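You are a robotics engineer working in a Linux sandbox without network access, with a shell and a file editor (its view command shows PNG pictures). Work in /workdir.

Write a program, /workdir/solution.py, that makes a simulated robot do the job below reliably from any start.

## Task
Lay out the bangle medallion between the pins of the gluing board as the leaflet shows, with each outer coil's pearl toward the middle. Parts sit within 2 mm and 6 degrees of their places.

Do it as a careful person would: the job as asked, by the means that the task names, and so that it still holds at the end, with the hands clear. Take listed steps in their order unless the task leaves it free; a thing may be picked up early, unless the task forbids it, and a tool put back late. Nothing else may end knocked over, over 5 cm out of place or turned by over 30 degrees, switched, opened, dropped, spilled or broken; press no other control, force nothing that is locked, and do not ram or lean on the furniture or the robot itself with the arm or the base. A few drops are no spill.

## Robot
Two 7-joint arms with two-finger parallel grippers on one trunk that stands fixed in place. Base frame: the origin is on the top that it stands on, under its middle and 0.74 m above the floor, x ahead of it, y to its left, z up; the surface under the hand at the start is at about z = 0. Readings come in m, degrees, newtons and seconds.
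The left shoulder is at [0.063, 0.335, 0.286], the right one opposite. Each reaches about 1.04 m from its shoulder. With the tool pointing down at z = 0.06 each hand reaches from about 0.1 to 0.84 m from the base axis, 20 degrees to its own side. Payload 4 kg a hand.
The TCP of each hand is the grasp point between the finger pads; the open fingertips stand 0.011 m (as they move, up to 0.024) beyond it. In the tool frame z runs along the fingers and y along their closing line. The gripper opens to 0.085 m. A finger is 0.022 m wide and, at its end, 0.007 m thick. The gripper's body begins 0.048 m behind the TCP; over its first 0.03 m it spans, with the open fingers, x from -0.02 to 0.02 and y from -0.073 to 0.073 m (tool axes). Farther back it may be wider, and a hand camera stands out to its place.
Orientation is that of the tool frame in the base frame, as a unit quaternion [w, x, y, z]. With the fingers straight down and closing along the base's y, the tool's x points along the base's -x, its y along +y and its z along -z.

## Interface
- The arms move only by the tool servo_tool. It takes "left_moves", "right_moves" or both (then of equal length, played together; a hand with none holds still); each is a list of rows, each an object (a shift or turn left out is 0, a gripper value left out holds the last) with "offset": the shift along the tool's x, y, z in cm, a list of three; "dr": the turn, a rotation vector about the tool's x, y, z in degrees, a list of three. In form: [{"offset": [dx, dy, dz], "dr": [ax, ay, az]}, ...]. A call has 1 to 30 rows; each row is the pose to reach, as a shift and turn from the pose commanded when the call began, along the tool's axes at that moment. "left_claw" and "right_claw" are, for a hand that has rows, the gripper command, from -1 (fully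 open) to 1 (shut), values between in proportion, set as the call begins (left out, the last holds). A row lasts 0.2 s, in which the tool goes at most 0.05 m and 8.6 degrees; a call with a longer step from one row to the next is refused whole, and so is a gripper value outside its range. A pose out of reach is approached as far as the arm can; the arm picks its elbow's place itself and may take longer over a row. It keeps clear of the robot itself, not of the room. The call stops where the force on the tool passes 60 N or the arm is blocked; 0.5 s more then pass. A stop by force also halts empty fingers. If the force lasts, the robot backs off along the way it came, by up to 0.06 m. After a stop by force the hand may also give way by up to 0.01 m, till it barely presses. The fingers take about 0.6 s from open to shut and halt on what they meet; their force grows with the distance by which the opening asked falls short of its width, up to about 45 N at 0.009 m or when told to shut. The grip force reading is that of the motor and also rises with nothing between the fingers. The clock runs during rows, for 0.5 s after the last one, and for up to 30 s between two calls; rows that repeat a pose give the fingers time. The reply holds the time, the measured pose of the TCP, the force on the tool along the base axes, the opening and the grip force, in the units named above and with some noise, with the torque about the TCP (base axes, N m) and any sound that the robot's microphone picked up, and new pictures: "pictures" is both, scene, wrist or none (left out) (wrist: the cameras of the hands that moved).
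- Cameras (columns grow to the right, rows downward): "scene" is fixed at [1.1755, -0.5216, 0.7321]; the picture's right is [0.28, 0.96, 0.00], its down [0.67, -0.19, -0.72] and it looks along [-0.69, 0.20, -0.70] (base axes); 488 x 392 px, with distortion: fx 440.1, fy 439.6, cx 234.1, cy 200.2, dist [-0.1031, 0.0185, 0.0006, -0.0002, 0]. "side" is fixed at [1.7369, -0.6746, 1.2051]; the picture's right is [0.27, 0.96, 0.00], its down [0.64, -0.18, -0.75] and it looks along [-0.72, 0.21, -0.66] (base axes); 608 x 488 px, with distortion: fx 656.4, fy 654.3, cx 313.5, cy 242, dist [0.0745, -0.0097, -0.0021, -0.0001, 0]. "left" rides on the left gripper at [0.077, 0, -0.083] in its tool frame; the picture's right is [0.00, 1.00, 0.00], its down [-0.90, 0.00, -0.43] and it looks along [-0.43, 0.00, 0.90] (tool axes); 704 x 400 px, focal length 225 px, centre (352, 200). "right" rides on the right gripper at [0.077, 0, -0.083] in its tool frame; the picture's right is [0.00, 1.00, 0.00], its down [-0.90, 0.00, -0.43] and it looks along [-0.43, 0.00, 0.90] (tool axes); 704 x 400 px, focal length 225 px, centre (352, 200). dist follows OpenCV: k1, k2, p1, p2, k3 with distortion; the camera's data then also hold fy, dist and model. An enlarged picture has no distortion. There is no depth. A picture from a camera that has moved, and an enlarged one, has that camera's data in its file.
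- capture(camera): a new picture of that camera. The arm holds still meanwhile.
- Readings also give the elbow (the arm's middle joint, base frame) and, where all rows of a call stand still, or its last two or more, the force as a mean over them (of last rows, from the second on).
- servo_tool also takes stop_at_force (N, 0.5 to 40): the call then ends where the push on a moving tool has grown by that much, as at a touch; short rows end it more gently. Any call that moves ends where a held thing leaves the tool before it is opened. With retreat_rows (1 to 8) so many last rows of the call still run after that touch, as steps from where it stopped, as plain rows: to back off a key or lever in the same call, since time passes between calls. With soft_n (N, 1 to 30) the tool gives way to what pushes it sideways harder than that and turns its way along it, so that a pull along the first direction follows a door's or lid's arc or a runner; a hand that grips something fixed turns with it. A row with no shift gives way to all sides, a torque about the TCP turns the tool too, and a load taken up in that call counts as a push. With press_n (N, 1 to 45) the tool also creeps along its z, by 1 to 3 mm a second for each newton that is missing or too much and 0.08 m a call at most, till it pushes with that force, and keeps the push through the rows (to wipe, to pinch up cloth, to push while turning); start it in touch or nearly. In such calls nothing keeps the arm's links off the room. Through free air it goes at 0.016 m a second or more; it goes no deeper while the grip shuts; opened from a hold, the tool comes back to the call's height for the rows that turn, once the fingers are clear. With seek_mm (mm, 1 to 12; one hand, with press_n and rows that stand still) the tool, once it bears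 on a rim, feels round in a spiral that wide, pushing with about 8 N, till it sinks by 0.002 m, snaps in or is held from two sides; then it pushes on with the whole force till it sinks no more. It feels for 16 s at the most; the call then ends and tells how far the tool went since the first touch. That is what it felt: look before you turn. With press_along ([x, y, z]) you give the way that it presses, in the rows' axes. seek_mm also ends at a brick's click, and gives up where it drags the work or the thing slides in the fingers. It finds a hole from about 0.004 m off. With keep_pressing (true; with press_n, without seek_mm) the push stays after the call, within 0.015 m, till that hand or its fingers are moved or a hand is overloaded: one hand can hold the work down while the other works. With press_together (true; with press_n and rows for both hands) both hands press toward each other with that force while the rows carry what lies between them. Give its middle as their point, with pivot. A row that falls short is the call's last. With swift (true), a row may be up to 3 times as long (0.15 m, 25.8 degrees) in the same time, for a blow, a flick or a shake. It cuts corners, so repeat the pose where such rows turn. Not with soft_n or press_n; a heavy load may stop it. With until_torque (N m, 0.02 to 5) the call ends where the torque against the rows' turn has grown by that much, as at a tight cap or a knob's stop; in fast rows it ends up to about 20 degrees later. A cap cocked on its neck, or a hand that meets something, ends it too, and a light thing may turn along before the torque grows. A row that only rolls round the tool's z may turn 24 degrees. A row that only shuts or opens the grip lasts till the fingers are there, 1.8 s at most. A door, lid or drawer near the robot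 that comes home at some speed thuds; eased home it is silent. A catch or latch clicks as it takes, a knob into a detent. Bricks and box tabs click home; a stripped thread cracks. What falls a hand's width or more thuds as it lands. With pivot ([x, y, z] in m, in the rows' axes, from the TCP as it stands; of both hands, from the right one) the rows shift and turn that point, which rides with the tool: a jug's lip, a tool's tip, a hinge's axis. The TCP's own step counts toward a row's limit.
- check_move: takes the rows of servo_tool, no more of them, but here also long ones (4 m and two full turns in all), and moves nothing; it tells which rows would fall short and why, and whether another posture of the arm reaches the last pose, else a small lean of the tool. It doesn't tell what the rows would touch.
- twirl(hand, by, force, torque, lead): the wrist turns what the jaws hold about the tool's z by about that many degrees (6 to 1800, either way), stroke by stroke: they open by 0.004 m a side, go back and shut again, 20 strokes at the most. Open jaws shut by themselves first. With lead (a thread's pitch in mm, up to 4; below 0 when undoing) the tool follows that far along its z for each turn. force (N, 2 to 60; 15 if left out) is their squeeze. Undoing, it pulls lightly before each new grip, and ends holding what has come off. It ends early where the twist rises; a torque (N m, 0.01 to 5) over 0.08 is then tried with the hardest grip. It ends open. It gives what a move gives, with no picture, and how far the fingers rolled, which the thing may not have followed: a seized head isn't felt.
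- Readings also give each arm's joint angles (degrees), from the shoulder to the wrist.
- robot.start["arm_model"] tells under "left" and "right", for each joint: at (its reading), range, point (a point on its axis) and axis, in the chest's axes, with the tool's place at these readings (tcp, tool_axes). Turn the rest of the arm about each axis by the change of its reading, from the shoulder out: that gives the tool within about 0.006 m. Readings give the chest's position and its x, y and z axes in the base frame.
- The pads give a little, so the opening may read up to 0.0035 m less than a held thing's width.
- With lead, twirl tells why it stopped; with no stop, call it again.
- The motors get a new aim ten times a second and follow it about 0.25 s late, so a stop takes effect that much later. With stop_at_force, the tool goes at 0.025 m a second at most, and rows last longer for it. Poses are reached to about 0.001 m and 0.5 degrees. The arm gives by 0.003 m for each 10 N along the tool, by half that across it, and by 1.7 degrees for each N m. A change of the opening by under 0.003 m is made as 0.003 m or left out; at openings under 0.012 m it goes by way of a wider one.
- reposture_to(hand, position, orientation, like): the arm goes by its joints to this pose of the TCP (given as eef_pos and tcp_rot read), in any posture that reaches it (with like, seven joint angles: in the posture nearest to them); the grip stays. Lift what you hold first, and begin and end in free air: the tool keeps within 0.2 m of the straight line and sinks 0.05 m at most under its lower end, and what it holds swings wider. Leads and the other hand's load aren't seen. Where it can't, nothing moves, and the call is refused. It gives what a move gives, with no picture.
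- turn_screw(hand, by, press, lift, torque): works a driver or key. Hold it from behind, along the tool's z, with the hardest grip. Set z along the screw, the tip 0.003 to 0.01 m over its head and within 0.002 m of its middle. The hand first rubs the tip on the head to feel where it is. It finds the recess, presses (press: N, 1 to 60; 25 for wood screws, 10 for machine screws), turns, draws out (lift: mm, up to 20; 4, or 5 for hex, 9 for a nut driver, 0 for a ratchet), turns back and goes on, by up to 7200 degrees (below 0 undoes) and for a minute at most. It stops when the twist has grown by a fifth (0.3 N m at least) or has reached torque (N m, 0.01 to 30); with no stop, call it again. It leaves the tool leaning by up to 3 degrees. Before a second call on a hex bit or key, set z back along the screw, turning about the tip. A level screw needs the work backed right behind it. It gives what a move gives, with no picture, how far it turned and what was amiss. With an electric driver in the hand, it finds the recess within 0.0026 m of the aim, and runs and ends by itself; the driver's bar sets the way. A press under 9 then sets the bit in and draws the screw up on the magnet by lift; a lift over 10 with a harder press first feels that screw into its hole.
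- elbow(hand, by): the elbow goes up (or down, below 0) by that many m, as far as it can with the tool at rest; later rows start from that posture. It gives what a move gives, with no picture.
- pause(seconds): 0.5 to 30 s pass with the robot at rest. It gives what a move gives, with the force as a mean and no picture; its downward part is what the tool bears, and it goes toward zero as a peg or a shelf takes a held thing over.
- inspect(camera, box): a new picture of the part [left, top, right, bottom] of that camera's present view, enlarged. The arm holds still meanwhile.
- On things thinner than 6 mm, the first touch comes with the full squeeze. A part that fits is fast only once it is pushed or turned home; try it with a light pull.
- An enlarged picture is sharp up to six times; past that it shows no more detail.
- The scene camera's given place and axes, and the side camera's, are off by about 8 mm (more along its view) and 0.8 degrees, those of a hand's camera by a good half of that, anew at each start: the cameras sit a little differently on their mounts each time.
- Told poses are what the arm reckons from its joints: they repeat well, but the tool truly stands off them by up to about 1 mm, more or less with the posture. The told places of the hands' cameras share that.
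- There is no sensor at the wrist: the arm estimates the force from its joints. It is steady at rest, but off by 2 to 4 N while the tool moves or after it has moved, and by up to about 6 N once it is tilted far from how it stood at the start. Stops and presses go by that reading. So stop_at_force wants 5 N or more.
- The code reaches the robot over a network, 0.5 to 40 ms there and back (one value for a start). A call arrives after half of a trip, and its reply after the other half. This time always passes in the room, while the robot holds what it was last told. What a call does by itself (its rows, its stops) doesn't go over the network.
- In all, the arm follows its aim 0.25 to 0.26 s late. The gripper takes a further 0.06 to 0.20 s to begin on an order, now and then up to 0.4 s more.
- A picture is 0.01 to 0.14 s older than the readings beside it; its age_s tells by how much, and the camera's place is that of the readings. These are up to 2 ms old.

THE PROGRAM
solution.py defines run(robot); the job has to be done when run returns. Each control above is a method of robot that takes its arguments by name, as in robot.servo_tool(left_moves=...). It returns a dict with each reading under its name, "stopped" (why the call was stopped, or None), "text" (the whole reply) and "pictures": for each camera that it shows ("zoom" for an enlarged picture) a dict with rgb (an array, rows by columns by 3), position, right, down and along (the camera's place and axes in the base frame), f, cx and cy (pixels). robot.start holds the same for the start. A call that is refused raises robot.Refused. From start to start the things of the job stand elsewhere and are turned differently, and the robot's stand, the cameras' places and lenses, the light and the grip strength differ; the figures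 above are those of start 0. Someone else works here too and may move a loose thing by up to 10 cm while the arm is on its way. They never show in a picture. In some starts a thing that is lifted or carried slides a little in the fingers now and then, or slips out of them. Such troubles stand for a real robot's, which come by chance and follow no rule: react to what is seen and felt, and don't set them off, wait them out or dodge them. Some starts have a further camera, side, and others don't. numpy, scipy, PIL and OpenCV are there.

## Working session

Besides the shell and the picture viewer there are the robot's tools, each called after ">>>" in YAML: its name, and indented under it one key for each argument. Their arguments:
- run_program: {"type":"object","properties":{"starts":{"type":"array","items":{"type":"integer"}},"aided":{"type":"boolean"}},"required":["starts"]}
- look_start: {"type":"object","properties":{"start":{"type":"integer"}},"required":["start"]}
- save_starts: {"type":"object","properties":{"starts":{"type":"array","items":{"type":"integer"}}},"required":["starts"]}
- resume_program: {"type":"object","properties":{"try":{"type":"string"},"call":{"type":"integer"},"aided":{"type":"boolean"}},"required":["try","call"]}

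Start 0 reads:
time: 0.0
left_eef_pos: [0.3754, -0.0146, 0.258]
left_tcp_rot: [-0.001, 0.001, 1.0, 0.0]
left_wrist_force: [0.0, 0.0, 0.0]
left_moment: [0.0, 0.0, 0.0]
left_opening: 0.085
left_gripper_force: 0.2
left_joint angles: [31.7, 26.0, -24.0, 84.7, 10.7, 71.7, 123.2]
left_elbow: [0.218, 0.2399, 0.665]
right_eef_pos: [0.3891, -0.5735, 0.3048]
right_tcp_rot: [0.0, -0.001, 1.0, 0.0]
right_wrist_force: [0.0, 0.0, 0.0]
right_moment: [0.0, 0.0, 0.0]
right_opening: 0.085
right_gripper_force: 0.1
right_joint angles: [-19.3, 14.7, 22.7, 90.7, -5.8, 75.8, -137.2]
right_elbow: [0.1609, -0.3721, 0.6919]
chest position: [-0.0001, -0.0001, 0.2859]
chest axes: [[1.0, 0.0, 0.0], [0.0, 1.0, 0.0], [0.0, 0.0, 1.0]]
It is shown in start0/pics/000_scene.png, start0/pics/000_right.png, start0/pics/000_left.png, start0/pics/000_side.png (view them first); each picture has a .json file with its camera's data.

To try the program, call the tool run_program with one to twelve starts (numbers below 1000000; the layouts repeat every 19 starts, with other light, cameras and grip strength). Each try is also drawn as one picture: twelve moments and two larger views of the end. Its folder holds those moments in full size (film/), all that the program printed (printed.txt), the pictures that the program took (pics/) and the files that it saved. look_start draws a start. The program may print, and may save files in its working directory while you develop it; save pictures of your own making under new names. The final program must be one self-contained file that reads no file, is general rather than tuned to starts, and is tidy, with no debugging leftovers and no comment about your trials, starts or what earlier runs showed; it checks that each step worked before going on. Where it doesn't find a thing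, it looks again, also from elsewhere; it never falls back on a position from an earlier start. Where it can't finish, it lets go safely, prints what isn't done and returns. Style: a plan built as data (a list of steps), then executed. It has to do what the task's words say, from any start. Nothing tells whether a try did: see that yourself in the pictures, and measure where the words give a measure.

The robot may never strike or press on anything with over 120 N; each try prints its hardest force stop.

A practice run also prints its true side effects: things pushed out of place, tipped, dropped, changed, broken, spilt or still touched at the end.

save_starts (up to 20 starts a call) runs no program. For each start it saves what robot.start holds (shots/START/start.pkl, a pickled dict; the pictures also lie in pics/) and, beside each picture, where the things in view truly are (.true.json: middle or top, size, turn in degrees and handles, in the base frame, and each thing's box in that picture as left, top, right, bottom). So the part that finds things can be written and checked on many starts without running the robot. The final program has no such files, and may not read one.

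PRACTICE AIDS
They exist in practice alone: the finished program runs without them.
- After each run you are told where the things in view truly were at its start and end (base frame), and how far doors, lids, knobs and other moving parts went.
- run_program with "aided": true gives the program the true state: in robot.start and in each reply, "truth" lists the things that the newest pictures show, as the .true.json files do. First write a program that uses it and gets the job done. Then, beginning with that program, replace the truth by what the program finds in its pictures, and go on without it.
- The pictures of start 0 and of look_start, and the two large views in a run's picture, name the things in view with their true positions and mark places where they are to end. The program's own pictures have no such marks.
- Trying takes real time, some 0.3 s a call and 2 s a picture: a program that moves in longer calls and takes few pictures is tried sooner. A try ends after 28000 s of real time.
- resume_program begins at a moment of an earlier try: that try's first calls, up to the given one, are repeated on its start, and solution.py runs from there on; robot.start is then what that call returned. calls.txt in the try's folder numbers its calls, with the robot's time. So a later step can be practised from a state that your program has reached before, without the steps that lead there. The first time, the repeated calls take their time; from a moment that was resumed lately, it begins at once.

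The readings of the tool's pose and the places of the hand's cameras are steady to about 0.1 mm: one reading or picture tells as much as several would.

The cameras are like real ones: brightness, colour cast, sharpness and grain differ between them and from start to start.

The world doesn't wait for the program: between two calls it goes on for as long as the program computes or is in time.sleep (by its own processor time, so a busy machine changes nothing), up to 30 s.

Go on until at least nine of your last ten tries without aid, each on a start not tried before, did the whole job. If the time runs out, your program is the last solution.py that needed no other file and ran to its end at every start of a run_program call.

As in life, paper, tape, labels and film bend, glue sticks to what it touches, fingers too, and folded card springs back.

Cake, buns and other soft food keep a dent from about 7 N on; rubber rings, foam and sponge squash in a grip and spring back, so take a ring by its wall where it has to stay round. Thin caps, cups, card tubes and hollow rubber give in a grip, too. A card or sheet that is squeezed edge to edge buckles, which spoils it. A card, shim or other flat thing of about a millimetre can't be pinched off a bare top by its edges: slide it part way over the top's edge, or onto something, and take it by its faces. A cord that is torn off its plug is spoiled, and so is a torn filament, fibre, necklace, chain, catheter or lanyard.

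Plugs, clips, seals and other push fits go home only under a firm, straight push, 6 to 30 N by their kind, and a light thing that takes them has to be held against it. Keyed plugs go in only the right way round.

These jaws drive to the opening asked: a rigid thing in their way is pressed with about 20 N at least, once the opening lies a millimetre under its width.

```bash
cd /workdir; ls -laR . | head -50; cat start0/pics/*.json; nproc; free -g; python3 -c "import cv2, numpy, scipy; print(cv2.__version__, numpy.__version__, scipy.__version__)"
```

```text
.:
total 16
drwxr-xr-x  4 agent agent 4096 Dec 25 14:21 .
drwxr-xr-x 22 root  root  4096 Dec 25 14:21 ..
drwxr-xr-x  2 agent agent 4096 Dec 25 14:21 pics
drwxr-xr-x  3 agent agent 4096 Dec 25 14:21 start0

./pics:
total 8
drwxr-xr-x 2 agent agent 4096 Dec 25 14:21 .
drwxr-xr-x 4 agent agent 4096 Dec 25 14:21 ..

./start0:
total 12
drwxr-xr-x 3 agent agent 4096 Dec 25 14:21 .
drwxr-xr-x 4 agent agent 4096 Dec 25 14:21 ..
drwxr-xr-x 2 agent agent 4096 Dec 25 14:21 pics

./start0/pics:
total 1648
drwxr-xr-x 2 agent agent   4096 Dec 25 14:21 .
drwxr-xr-x 3 agent agent   4096 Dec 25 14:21 ..
-rw-r--r-- 1 agent agent    196 Jan  1  1970 000_left.json
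-rw-r--r-- 1 agent agent 424037 Jan  1  1970 000_left.png
-rw-r--r-- 1 agent agent    198 Jan  1  1970 000_right.json
-rw-r--r-- 1 agent agent 486136 Jan  1  1970 000_right.png
-rw-r--r-- 1 agent agent    277 Jan  1  1970 000_scene.json
-rw-r--r-- 1 agent agent 330032 Jan  1  1970 000_scene.png
-rw-r--r-- 1 agent agent    278 Jan  1  1970 000_side.json
-rw-r--r-- 1 agent agent 416394 Jan  1  1970 000_side.png
{"position": [0.2985, -0.0139, 0.3412], "right": [0.0013, 1.0, -0.0001], "down": [0.903, -0.0011, 0.4295], "along": [0.4295, -0.0006, -0.903], "f": 224.6, "cx": 352.0, "cy": 200.0, "age_s": 0.049}{"position": [0.3113, -0.5734, 0.3874], "right": [-0.0005, 1.0, -0.0005], "down": [0.9026, 0.0007, 0.4306], "along": [0.4306, -0.0002, -0.9026], "f": 224.6, "cx": 352.0, "cy": 200.0, "age_s": 0.042}{"position": [1.1755, -0.5216, 0.7321], "right": [0.2778, 0.9606, 0.0], "down": [0.6714, -0.1941, -0.7153], "along": [-0.6871, 0.1987, -0.6989], "f": 440.1, "cx": 234.1, "cy": 200.2, "fy": 439.6, "dist": [-0.1031, 0.0185, 0.0006, -0.0002, 0], "model": "radial", "age_s": 0.109}{"position": [1.7369, -0.6746, 1.2051], "right": [0.2741, 0.9617, 0.0], "down": [0.6379, -0.1818, -0.7484], "along": [-0.7197, 0.2052, -0.6633], "f": 656.4, "cx": 313.5, "cy": 242.0, "fy": 654.3, "dist": [0.0745, -0.0097, -0.0021, -0.0001, 0], "model": "radial", "age_s": 0.103}2
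               total        used        free      shared  buff/cache   available
Mem:               3           0           3           0           0           3
Swap:              0           0           0
4.12.0 2.3.5 1.16.1
```

View /workdir/start0/pics/000_scene.png

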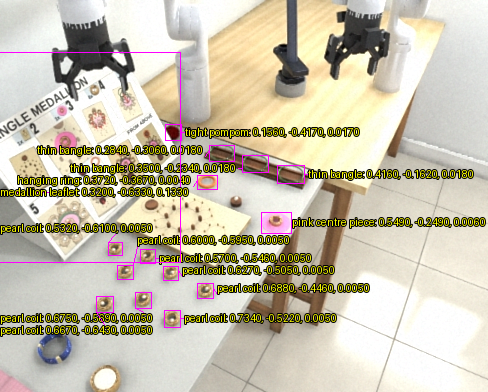

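View /workdir/start0/pics/000_right.png

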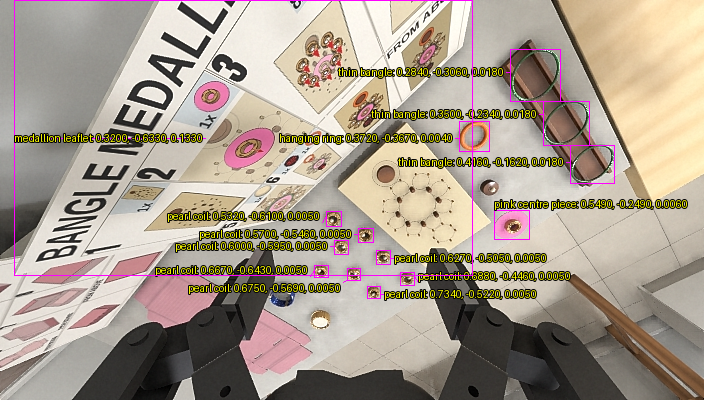

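View /workdir/start0/pics/000_left.png

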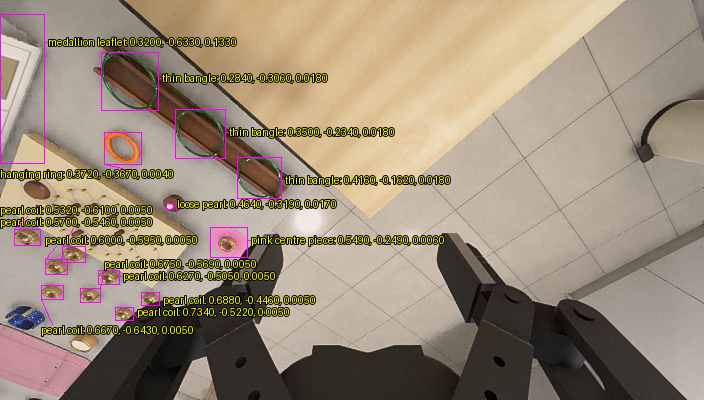

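View /workdir/start0/pics/000_side.png

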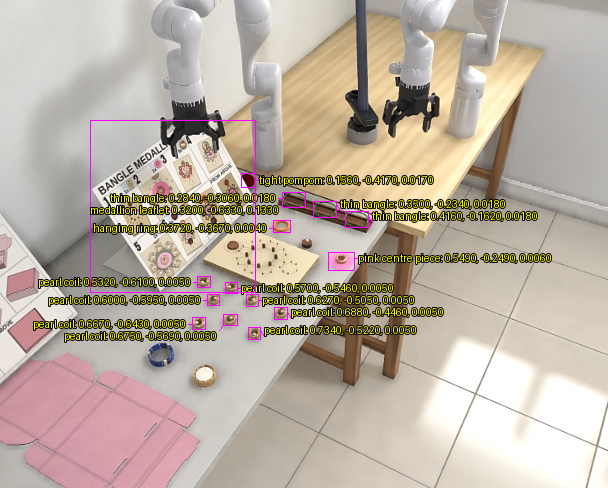

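>>> save_starts:
  starts: [0,1,2,3,4,5,6,7,8,9,10,11,12,13,14,15,16,17,18]

```text
shots/0: start.pkl, pics/000_scene.true.json, pics/000_right.true.json, pics/000_left.true.json, pics/000_side.true.json
shots/1: start.pkl, pics/000_scene.true.json, pics/000_right.true.json, pics/000_left.true.json, pics/000_side.true.json
shots/2: start.pkl, pics/000_scene.true.json, pics/000_right.true.json, pics/000_left.true.json, pics/000_side.true.json
shots/3: start.pkl, pics/000_scene.true.json, pics/000_right.true.json, pics/000_left.true.json, pics/000_side.true.json
shots/4: start.pkl, pics/000_scene.true.json, pics/000_right.true.json, pics/000_left.true.json, pics/000_side.true.json
shots/5: start.pkl, pics/000_scene.true.json, pics/000_right.true.json, pics/000_left.true.json, pics/000_side.true.json
shots/6: start.pkl, pics/000_scene.true.json, pics/000_right.true.json, pics/000_left.true.json, pics/000_side.true.json
shots/7: start.pkl, pics/000_scene.true.json, pics/000_right.true.json, pics/000_left.true.json, pics/000_side.true.json
shots/8: start.pkl, pics/000_scene.true.json, pics/000_right.true.json, pics/000_left.true.json, pics/000_side.true.json
shots/9: start.pkl, pics/000_scene.true.json, pics/000_right.true.json, pics/000_left.true.json, pics/000_side.true.json
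shots/10: start.pkl, pics/000_scene.true.json, pics/000_right.true.json, pics/000_left.true.json, pics/000_side.true.json
shots/11: start.pkl, pics/000_scene.true.json, pics/000_right.true.json, pics/000_left.true.json, pics/000_side.true.json
shots/12: start.pkl, pics/000_scene.true.json, pics/000_right.true.json, pics/000_left.true.json, pics/000_side.true.json
shots/13: start.pkl, pics/000_scene.true.json, pics/000_right.true.json, pics/000_left.true.json, pics/000_side.true.json
shots/14: start.pkl, pics/000_scene.true.json, pics/000_right.true.json, pics/000_left.true.json, pics/000_side.true.json
shots/15: start.pkl, pics/000_scene.true.json, pics/000_right.true.json, pics/000_left.true.json, pics/000_side.true.json
shots/16: start.pkl, pics/000_scene.true.json, pics/000_right.true.json, pics/000_left.true.json, pics/000_side.true.json
shots/17: start.pkl, pics/000_scene.true.json, pics/000_right.true.json, pics/000_left.true.json, pics/000_side.true.json
shots/18: start.pkl, pics/000_scene.true.json, pics/000_right.true.json, pics/000_left.true.json, pics/000_side.true.json
```

```bash
cd /workdir; ls shots/0 shots/0/pics; for c in scene right; do python3 -c "
import json
d=json.load(open('shots/0/pics/000_$c.true.json'))
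if isinstance(d,dict): print(d.keys()); d=d.get('things',d)
for x in d: print(x)
"; done; python3 -c "
import pickle
d=pickle.load(open('shots/0/start.pkl','rb'))
for k,v in d.items():
    if k!='pictures': print(k, v)
print({k:list(v.keys()) for k,v in d['pictures'].items()})
"
```

```text
shots/0:
pics
start.pkl

shots/0/pics:
000_left.json
000_left.png
000_left.true.json
000_right.json
000_right.png
000_right.true.json
000_scene.json
000_scene.png
000_scene.true.json
000_side.json
000_side.png
000_side.true.json
dict_keys(['time_s', 'things'])
{'name': 'pink centre piece', 'centre': [0.549, -0.249, 0.006], 'size': [0.067, 0.067, 0.011], 'yaw': -138.0, 'tilt': 0, 'foot_top_z': [0.0, 0.011], 'box': [261, 212, 291, 233]}
{'name': 'pearl coil', 'centre': [0.688, -0.446, 0.005], 'size': [0.03, 0.029, 0.01], 'yaw': -61.0, 'tilt': 0, 'foot_top_z': [0.0, 0.01], 'box': [197, 283, 213, 298]}
{'name': 'pearl coil', 'centre': [0.734, -0.522, 0.005], 'size': [0.03, 0.029, 0.01], 'yaw': 164.0, 'tilt': 0, 'foot_top_z': [0.0, 0.01], 'box': [164, 310, 180, 327]}
{'name': 'pearl coil', 'centre': [0.627, -0.505, 0.005], 'size': [0.03, 0.029, 0.01], 'yaw': -112.0, 'tilt': 0, 'foot_top_z': [0.0, 0.01], 'box': [163, 266, 178, 280]}
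{'name': 'pearl coil', 'centre': [0.675, -0.569, 0.005], 'size': [0.03, 0.029, 0.01], 'yaw': -42.0, 'tilt': 0, 'foot_top_z': [0.0, 0.01], 'box': [135, 292, 151, 308]}
{'name': 'pearl coil', 'centre': [0.57, -0.546, 0.005], 'size': [0.03, 0.029, 0.01], 'yaw': 76.0, 'tilt': 0, 'foot_top_z': [0.0, 0.01], 'box': [140, 249, 155, 263]}
{'name': 'pearl coil', 'centre': [0.6, -0.595, 0.005], 'size': [0.03, 0.029, 0.01], 'yaw': -76.0, 'tilt': 0, 'foot_top_z': [0.0, 0.01], 'box': [117, 265, 133, 279]}
{'name': 'pearl coil', 'centre': [0.532, -0.61, 0.005], 'size': [0.03, 0.029, 0.01], 'yaw': 139.0, 'tilt': 0, 'foot_top_z': [0.0, 0.01], 'box': [108, 242, 122, 255]}
{'name': 'pearl coil', 'centre': [0.667, -0.643, 0.005], 'size': [0.03, 0.029, 0.01], 'yaw': 58.0, 'tilt': 0, 'foot_top_z': [0.0, 0.01], 'box': [96, 296, 113, 312]}
{'name': 'thin bangle', 'centre': [0.416, -0.162, 0.018], 'size': [0.067, 0.067, 0.003], 'yaw': 138.0, 'tilt': 0, 'foot_top_z': [0.016, 0.019], 'box': [277, 165, 304, 183]}
{'name': 'thin bangle', 'centre': [0.35, -0.234, 0.018], 'size': [0.067, 0.067, 0.003], 'yaw': 138.0, 'tilt': 0, 'foot_top_z': [0.016, 0.019], 'box': [242, 155, 268, 172]}
{'name': 'thin bangle', 'centre': [0.284, -0.306, 0.018], 'size': [0.067, 0.067, 0.003], 'yaw': 138.0, 'tilt': 0, 'foot_top_z': [0.016, 0.019], 'box': [209, 145, 234, 161]}
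{'name': 'loose pearl', 'centre': [0.464, -0.319, 0.017], 'size': [0.009, 0.009, 0.009], 'yaw': 162.0, 'tilt': 0, 'foot_top_z': [0.012, 0.021]}
{'name': 'hanging ring', 'centre': [0.372, -0.367, 0.004], 'size': [0.048, 0.047, 0.007], 'yaw': 129.0, 'tilt': 0, 'foot_top_z': [0.0, 0.007], 'box': [197, 175, 217, 189]}
{'name': 'tight pompom', 'centre': [0.156, -0.417, 0.017], 'size': [0.04, 0.038, 0.034], 'yaw': -93.0, 'tilt': 0, 'foot_top_z': [0.0, 0.034], 'box': [165, 124, 181, 140]}
{'name': 'medallion leaflet', 'centre': [0.32, -0.633, 0.133], 'size': [0.42, 0.193, 0.265], 'yaw': 134.0, 'tilt': 0, 'foot_top_z': [0.0, 0.265], 'box': [-27, 52, 180, 262]}
dict_keys(['time_s', 'things'])
{'name': 'pink centre piece', 'centre': [0.549, -0.249, 0.006], 'size': [0.067, 0.067, 0.011], 'yaw': -138.0, 'tilt': 0, 'foot_top_z': [0.0, 0.011], 'box': [494, 210, 529, 239]}
{'name': 'pearl coil', 'centre': [0.688, -0.446, 0.005], 'size': [0.03, 0.029, 0.01], 'yaw': -61.0, 'tilt': 0, 'foot_top_z': [0.0, 0.01], 'box': [400, 272, 414, 285]}
{'name': 'pearl coil', 'centre': [0.734, -0.522, 0.005], 'size': [0.03, 0.029, 0.01], 'yaw': 164.0, 'tilt': 0, 'foot_top_z': [0.0, 0.01], 'box': [367, 286, 380, 298]}
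{'name': 'pearl coil', 'centre': [0.627, -0.505, 0.005], 'size': [0.03, 0.029, 0.01], 'yaw': -112.0, 'tilt': 0, 'foot_top_z': [0.0, 0.01], 'box': [376, 250, 390, 264]}
{'name': 'pearl coil', 'centre': [0.675, -0.569, 0.005], 'size': [0.03, 0.029, 0.01], 'yaw': -42.0, 'tilt': 0, 'foot_top_z': [0.0, 0.01], 'box': [347, 268, 360, 280]}
{'name': 'pearl coil', 'centre': [0.57, -0.546, 0.005], 'size': [0.03, 0.029, 0.01], 'yaw': 76.0, 'tilt': 0, 'foot_top_z': [0.0, 0.01], 'box': [358, 228, 373, 242]}
{'name': 'pearl coil', 'centre': [0.6, -0.595, 0.005], 'size': [0.03, 0.029, 0.01], 'yaw': -76.0, 'tilt': 0, 'foot_top_z': [0.0, 0.01], 'box': [334, 240, 348, 254]}
{'name': 'pearl coil', 'centre': [0.532, -0.61, 0.005], 'size': [0.03, 0.029, 0.01], 'yaw': 139.0, 'tilt': 0, 'foot_top_z': [0.0, 0.01], 'box': [326, 211, 341, 226]}
{'name': 'pearl coil', 'centre': [0.667, -0.643, 0.005], 'size': [0.03, 0.029, 0.01], 'yaw': 58.0, 'tilt': 0, 'foot_top_z': [0.0, 0.01], 'box': [314, 265, 328, 277]}
{'name': 'thin bangle', 'centre': [0.416, -0.162, 0.018], 'size': [0.067, 0.067, 0.003], 'yaw': 138.0, 'tilt': 0, 'foot_top_z': [0.016, 0.019], 'box': [570, 145, 614, 183]}
{'name': 'thin bangle', 'centre': [0.35, -0.234, 0.018], 'size': [0.067, 0.067, 0.003], 'yaw': 138.0, 'tilt': 0, 'foot_top_z': [0.016, 0.019], 'box': [543, 101, 589, 145]}
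{'name': 'thin bangle', 'centre': [0.284, -0.306, 0.018], 'size': [0.067, 0.067, 0.003], 'yaw': 138.0, 'tilt': 0, 'foot_top_z': [0.016, 0.019], 'box': [510, 49, 560, 101]}
{'name': 'loose pearl', 'centre': [0.464, -0.319, 0.017], 'size': [0.009, 0.009, 0.009], 'yaw': 162.0, 'tilt': 0, 'foot_top_z': [0.012, 0.021]}
{'name': 'hanging ring', 'centre': [0.372, -0.367, 0.004], 'size': [0.048, 0.047, 0.007], 'yaw': 129.0, 'tilt': 0, 'foot_top_z': [0.0, 0.007], 'box': [459, 121, 489, 151]}
{'name': 'tight pompom', 'centre': [0.156, -0.417, 0.017], 'size': [0.04, 0.038, 0.034], 'yaw': -93.0, 'tilt': 0, 'foot_top_z': [0.0, 0.034]}
{'name': 'medallion leaflet', 'centre': [0.32, -0.633, 0.133], 'size': [0.42, 0.193, 0.265], 'yaw': 134.0, 'tilt': 0, 'foot_top_z': [0.0, 0.265], 'box': [14, 0, 472, 275]}
stopped None
text time: 0.0
left_eef_pos: [0.3754, -0.0146, 0.258]
left_tcp_rot: [-0.001, 0.001, 1.0, 0.0]
left_wrist_force: [0.0, 0.0, 0.0]
left_moment: [0.0, 0.0, 0.0]
left_opening: 0.085
left_gripper_force: 0.2
left_joint angles: [31.7, 26.0, -24.0, 84.7, 10.7, 71.7, 123.2]
left_elbow: [0.218, 0.2399, 0.665]
right_eef_pos: [0.3891, -0.5735, 0.3048]
right_tcp_rot: [0.0, -0.001, 1.0, 0.0]
right_wrist_force: [0.0, 0.0, 0.0]
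right_moment: [0.0, 0.0, 0.0]
right_opening: 0.085
right_gripper_force: 0.1
right_joint angles: [-19.3, 14.7, 22.7, 90.7, -5.8, 75.8, -137.2]
right_elbow: [0.1609, -0.3721, 0.6919]
chest position: [-0.0001, -0.0001, 0.2859]
chest axes: [[1.0, 0.0, 0.0], [0.0, 1.0, 0.0], [0.0, 0.0, 1.0]]
time 0.0
left_eef_pos [0.3754, -0.0146, 0.258]
left_tcp_rot [-0.001, 0.001, 1.0, 0.0]
left_wrist_force [0.0, 0.0, 0.0]
left_moment [0.0, 0.0, 0.0]
left_opening 0.085
left_gripper_force 0.2
left_joint angles [31.7, 26.0, -24.0, 84.7, 10.7, 71.7, 123.2]
left_elbow [0.218, 0.2399, 0.665]
right_eef_pos [0.3891, -0.5735, 0.3048]
right_tcp_rot [0.0, -0.001, 1.0, 0.0]
right_wrist_force [0.0, 0.0, 0.0]
right_moment [0.0, 0.0, 0.0]
right_opening 0.085
right_gripper_force 0.1
right_joint angles [-19.3, 14.7, 22.7, 90.7, -5.8, 75.8, -137.2]
right_elbow [0.1609, -0.3721, 0.6919]
chest position [-0.0001, -0.0001, 0.2859]
chest axes [[1.0, 0.0, 0.0], [0.0, 1.0, 0.0], [0.0, 0.0, 1.0]]
arm_model {'left': {'at': [31.66, 25.95, -23.97, 84.65, 10.72, 71.68, 123.2], 'range': [[-175.0, 175.0], [-126.0, 126.0], [-175.0, 175.0], [2.0, 145.0], [-175.0, 175.0], [-117.0, 117.0], [-175.0, 175.0]], 'point': [[0.06, 0.33, -0.1283], [0.0628, 0.3346, 0.0], [0.1445, 0.2917, 0.1892], [0.2179, 0.2396, 0.3795], [0.3209, 0.0702, 0.3151], [0.3757, -0.0142, 0.2818], [0.3754, -0.0144, 0.1144]], 'axis': [[0.0, 0.0, -1.0], [0.5249, 0.8512, 0.0], [0.3725, -0.2297, 0.8992], [0.7906, 0.586, -0.1778], [0.5187, -0.7951, -0.3144], [0.8373, 0.5467, -0.0012], [-0.0011, -0.0007, -1.0]], 'slides': [False, False, False, False, False, False, False], 'tcp': [0.3753, -0.0145, -0.0277], 'tool_axes': [[-1.0, 0.001, 0.0011], [0.001, 1.0, -0.0007], [-0.0011, -0.0007, -1.0]]}, 'right': {'at': [-19.29, 14.66, 22.71, 90.73, -5.76, 75.75, -137.19], 'range':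 [[-175.0, 175.0], [-126.0, 126.0], [-175.0, 175.0], [2.0, 145.0], [-175.0, 175.0], [-117.0, 117.0], [-175.0, 175.0]], 'point': [[0.06, -0.33, -0.1283], [0.0582, -0.3351, 0.0], [0.1064, -0.3587, 0.2036], [0.1608, -0.3715, 0.4065], [0.3133, -0.5039, 0.3546], [0.3889, -0.5735, 0.3286], [0.389, -0.5735, 0.1611]], 'axis': [[0.0, 0.0, 1.0], [0.3304, 0.9439, 0.0], [-0.2389, 0.0836, -0.9674], [0.6573, 0.7472, -0.0977], [-0.7117, 0.6582, 0.2457], [0.6789, 0.7342, -0.0005], [0.0, 0.0006, 1.0]], 'slides': [False, False, False, False, False, False, False], 'tcp': [0.389, -0.5736, 0.0191], 'tool_axes': [[-1.0, -0.0009, 0.0], [-0.0009, 1.0, -0.0006], [0.0, -0.0006, -1.0]]}}
{'scene': ['position', 'right', 'down', 'along', 'f', 'cx', 'cy', 'fy', 'dist', 'model', 'age_s', 'rgb'], 'right': ['position', 'right', 'down', 'along', 'f', 'cx', 'cy', 'age_s', 'rgb'], 'left': ['position', 'right', 'down', 'along', 'f', 'cx', 'cy', 'age_s', 'rgb'], 'side': ['position', 'right', 'down', 'along', 'f', 'cx', 'cy', 'fy', 'dist', 'model', 'age_s', 'rgb']}
```

View /workdir/shots/0/pics/000_right.png

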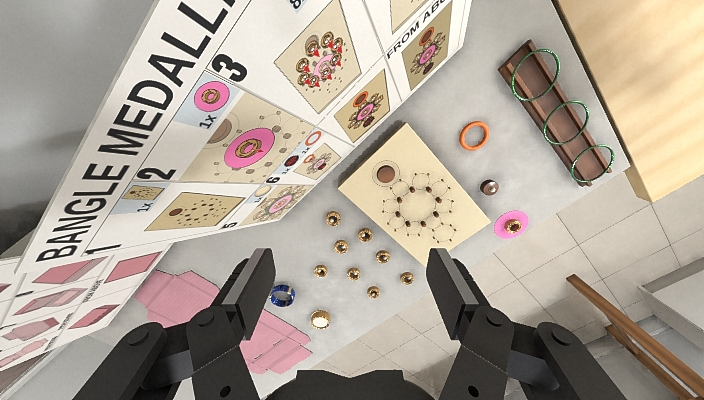

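```bash
cd /workdir; mkdir -p dev; python3 -c "
import cv2, numpy as np
ims=[cv2.imread(f'shots/{i}/pics/000_scene.png') for i in range(19)]
print([i.shape for i in ims])
ims=[cv2.resize(i,(488,392)) for i in ims]+[np.zeros((392,488,3),np.uint8)]
for i,im in enumerate(ims): cv2.putText(im,str(i),(5,25),0,0.9,(0,0,255),2)
cv2.imwrite('dev/m1.png',np.vstack([np.hstack(ims[r*4:r*4+4]) for r in range(3)]))
cv2.imwrite('dev/m2.png',np.vstack([np.hstack(ims[r*4:r*4+4]) for r in range(3,5)]))
"
cat > solution.py <<'E'
import cv2
def run(robot):
    for cam,box in (("side",[85,115,265,295]),("scene",[0,50,200,270]),("right",[330,110,500,260])):
        r=robot.inspect(camera=cam,box=box)
        p=r["pictures"]["zoom"]
        print({k:(v if k!='rgb' else v.shape) for k,v in p.items()})
E
```

```text
[(392, 488, 3), (392, 488, 3), (392, 488, 3), (392, 488, 3), (392, 488, 3), (392, 488, 3), (392, 488, 3), (392, 488, 3), (392, 488, 3), (392, 488, 3), (392, 488, 3), (392, 488, 3), (392, 488, 3), (392, 488, 3), (392, 488, 3), (392, 488, 3), (392, 488, 3), (392, 488, 3), (392, 488, 3)]
```

>>> run_program:
  starts: [0]
  aided: true

```text
start 0: the program ran to its end; ended at 0 s after 3 calls; force stops 0; side effects: none; picture: runs/002_start0/film.png
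truly, at the start (base frame, m): pink centre piece middle [0.549, -0.249, 0.006], turned -138.0 degrees; pearl coil middle [0.688, -0.446, 0.005], turned -61.0 degrees; pearl coil middle [0.734, -0.522, 0.005], turned 164.0 degrees; pearl coil middle [0.627, -0.505, 0.005], turned -112.0 degrees; pearl coil middle [0.675, -0.569, 0.005], turned -42.0 degrees; pearl coil middle [0.57, -0.546, 0.005], turned 76.0 degrees; pearl coil middle [0.6, -0.595, 0.005], turned -76.0 degrees; pearl coil middle [0.532, -0.61, 0.005], turned 139.0 degrees; pearl coil middle [0.667, -0.643, 0.005], turned 58.0 degrees; thin bangle middle [0.416, -0.162, 0.018], turned 138.0 degrees; thin bangle middle [0.35, -0.234, 0.018], turned 138.0 degrees; thin bangle middle [0.284, -0.306, 0.018], turned 138.0 degrees; loose pearl middle [0.464, -0.319, 0.017], turned 162.0 degrees; hanging ring middle [0.372, -0.367, 0.004], turned 129.0 degrees; tight pompom middle [0.156, -0.417, 0.017], turned -93.0 degrees; medallion leaflet middle [0.32, -0.633, 0.133], turned 134.0 degrees
truly, at the end (base frame, m): pink centre piece middle [0.549, -0.249, 0.006], turned -138.0 degrees; pearl coil middle [0.688, -0.446, 0.005], turned -61.0 degrees; pearl coil middle [0.734, -0.522, 0.005], turned 164.0 degrees; pearl coil middle [0.627, -0.505, 0.005], turned -112.0 degrees; pearl coil middle [0.675, -0.569, 0.005], turned -42.0 degrees; pearl coil middle [0.57, -0.546, 0.005], turned 76.0 degrees; pearl coil middle [0.6, -0.595, 0.005], turned -76.0 degrees; pearl coil middle [0.532, -0.61, 0.005], turned 139.0 degrees; pearl coil middle [0.667, -0.643, 0.005], turned 58.0 degrees; thin bangle middle [0.416, -0.162, 0.018], turned 138.0 degrees; thin bangle middle [0.35, -0.234, 0.018], turned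 138.0 degrees; thin bangle middle [0.284, -0.306, 0.018], turned 138.0 degrees; loose pearl middle [0.464, -0.319, 0.017], turned 162.0 degrees; hanging ring middle [0.372, -0.367, 0.004], turned 129.0 degrees; tight pompom middle [0.156, -0.417, 0.017], turned -93.0 degrees; medallion leaflet middle [0.32, -0.633, 0.133], turned 134.0 degrees
{'position': array([ 1.7369, -0.6746,  1.2051]), 'right': array([0.2741, 0.9617, 0.    ]), 'down': array([ 0.6379, -0.1818, -0.7484]), 'along': array([-0.7197,  0.2052, -0.6633]), 'f': 1774.0, 'cx': 675.2, 'cy': 342.7, 'age_s': 0.077, 'rgb': (486, 608, 3)}
{'position': array([ 1.1755, -0.5216,  0.7321]), 'right': array([0.2778, 0.9606, 0.    ]), 'down': array([ 0.6714, -0.1941, -0.7153]), 'along': array([-0.6871,  0.1987, -0.6989]), 'f': 752.5, 'cx': 466.2, 'cy': 268.5, 'age_s': 0.103, 'rgb': (392, 488, 3)}
{'position': array([ 0.3113, -0.5734,  0.3874]), 'right': array([-2.e-04,  1.e+00, -5.e-04]), 'down': array([9.026e-01, 4.000e-04, 4.306e-01]), 'along': array([ 4.306e-01, -4.000e-04, -9.026e-01]), 'f': 599.0, 'cx': 184.0, 'cy': 240.0, 'age_s': 0.032, 'rgb': (400, 704, 3)}
```

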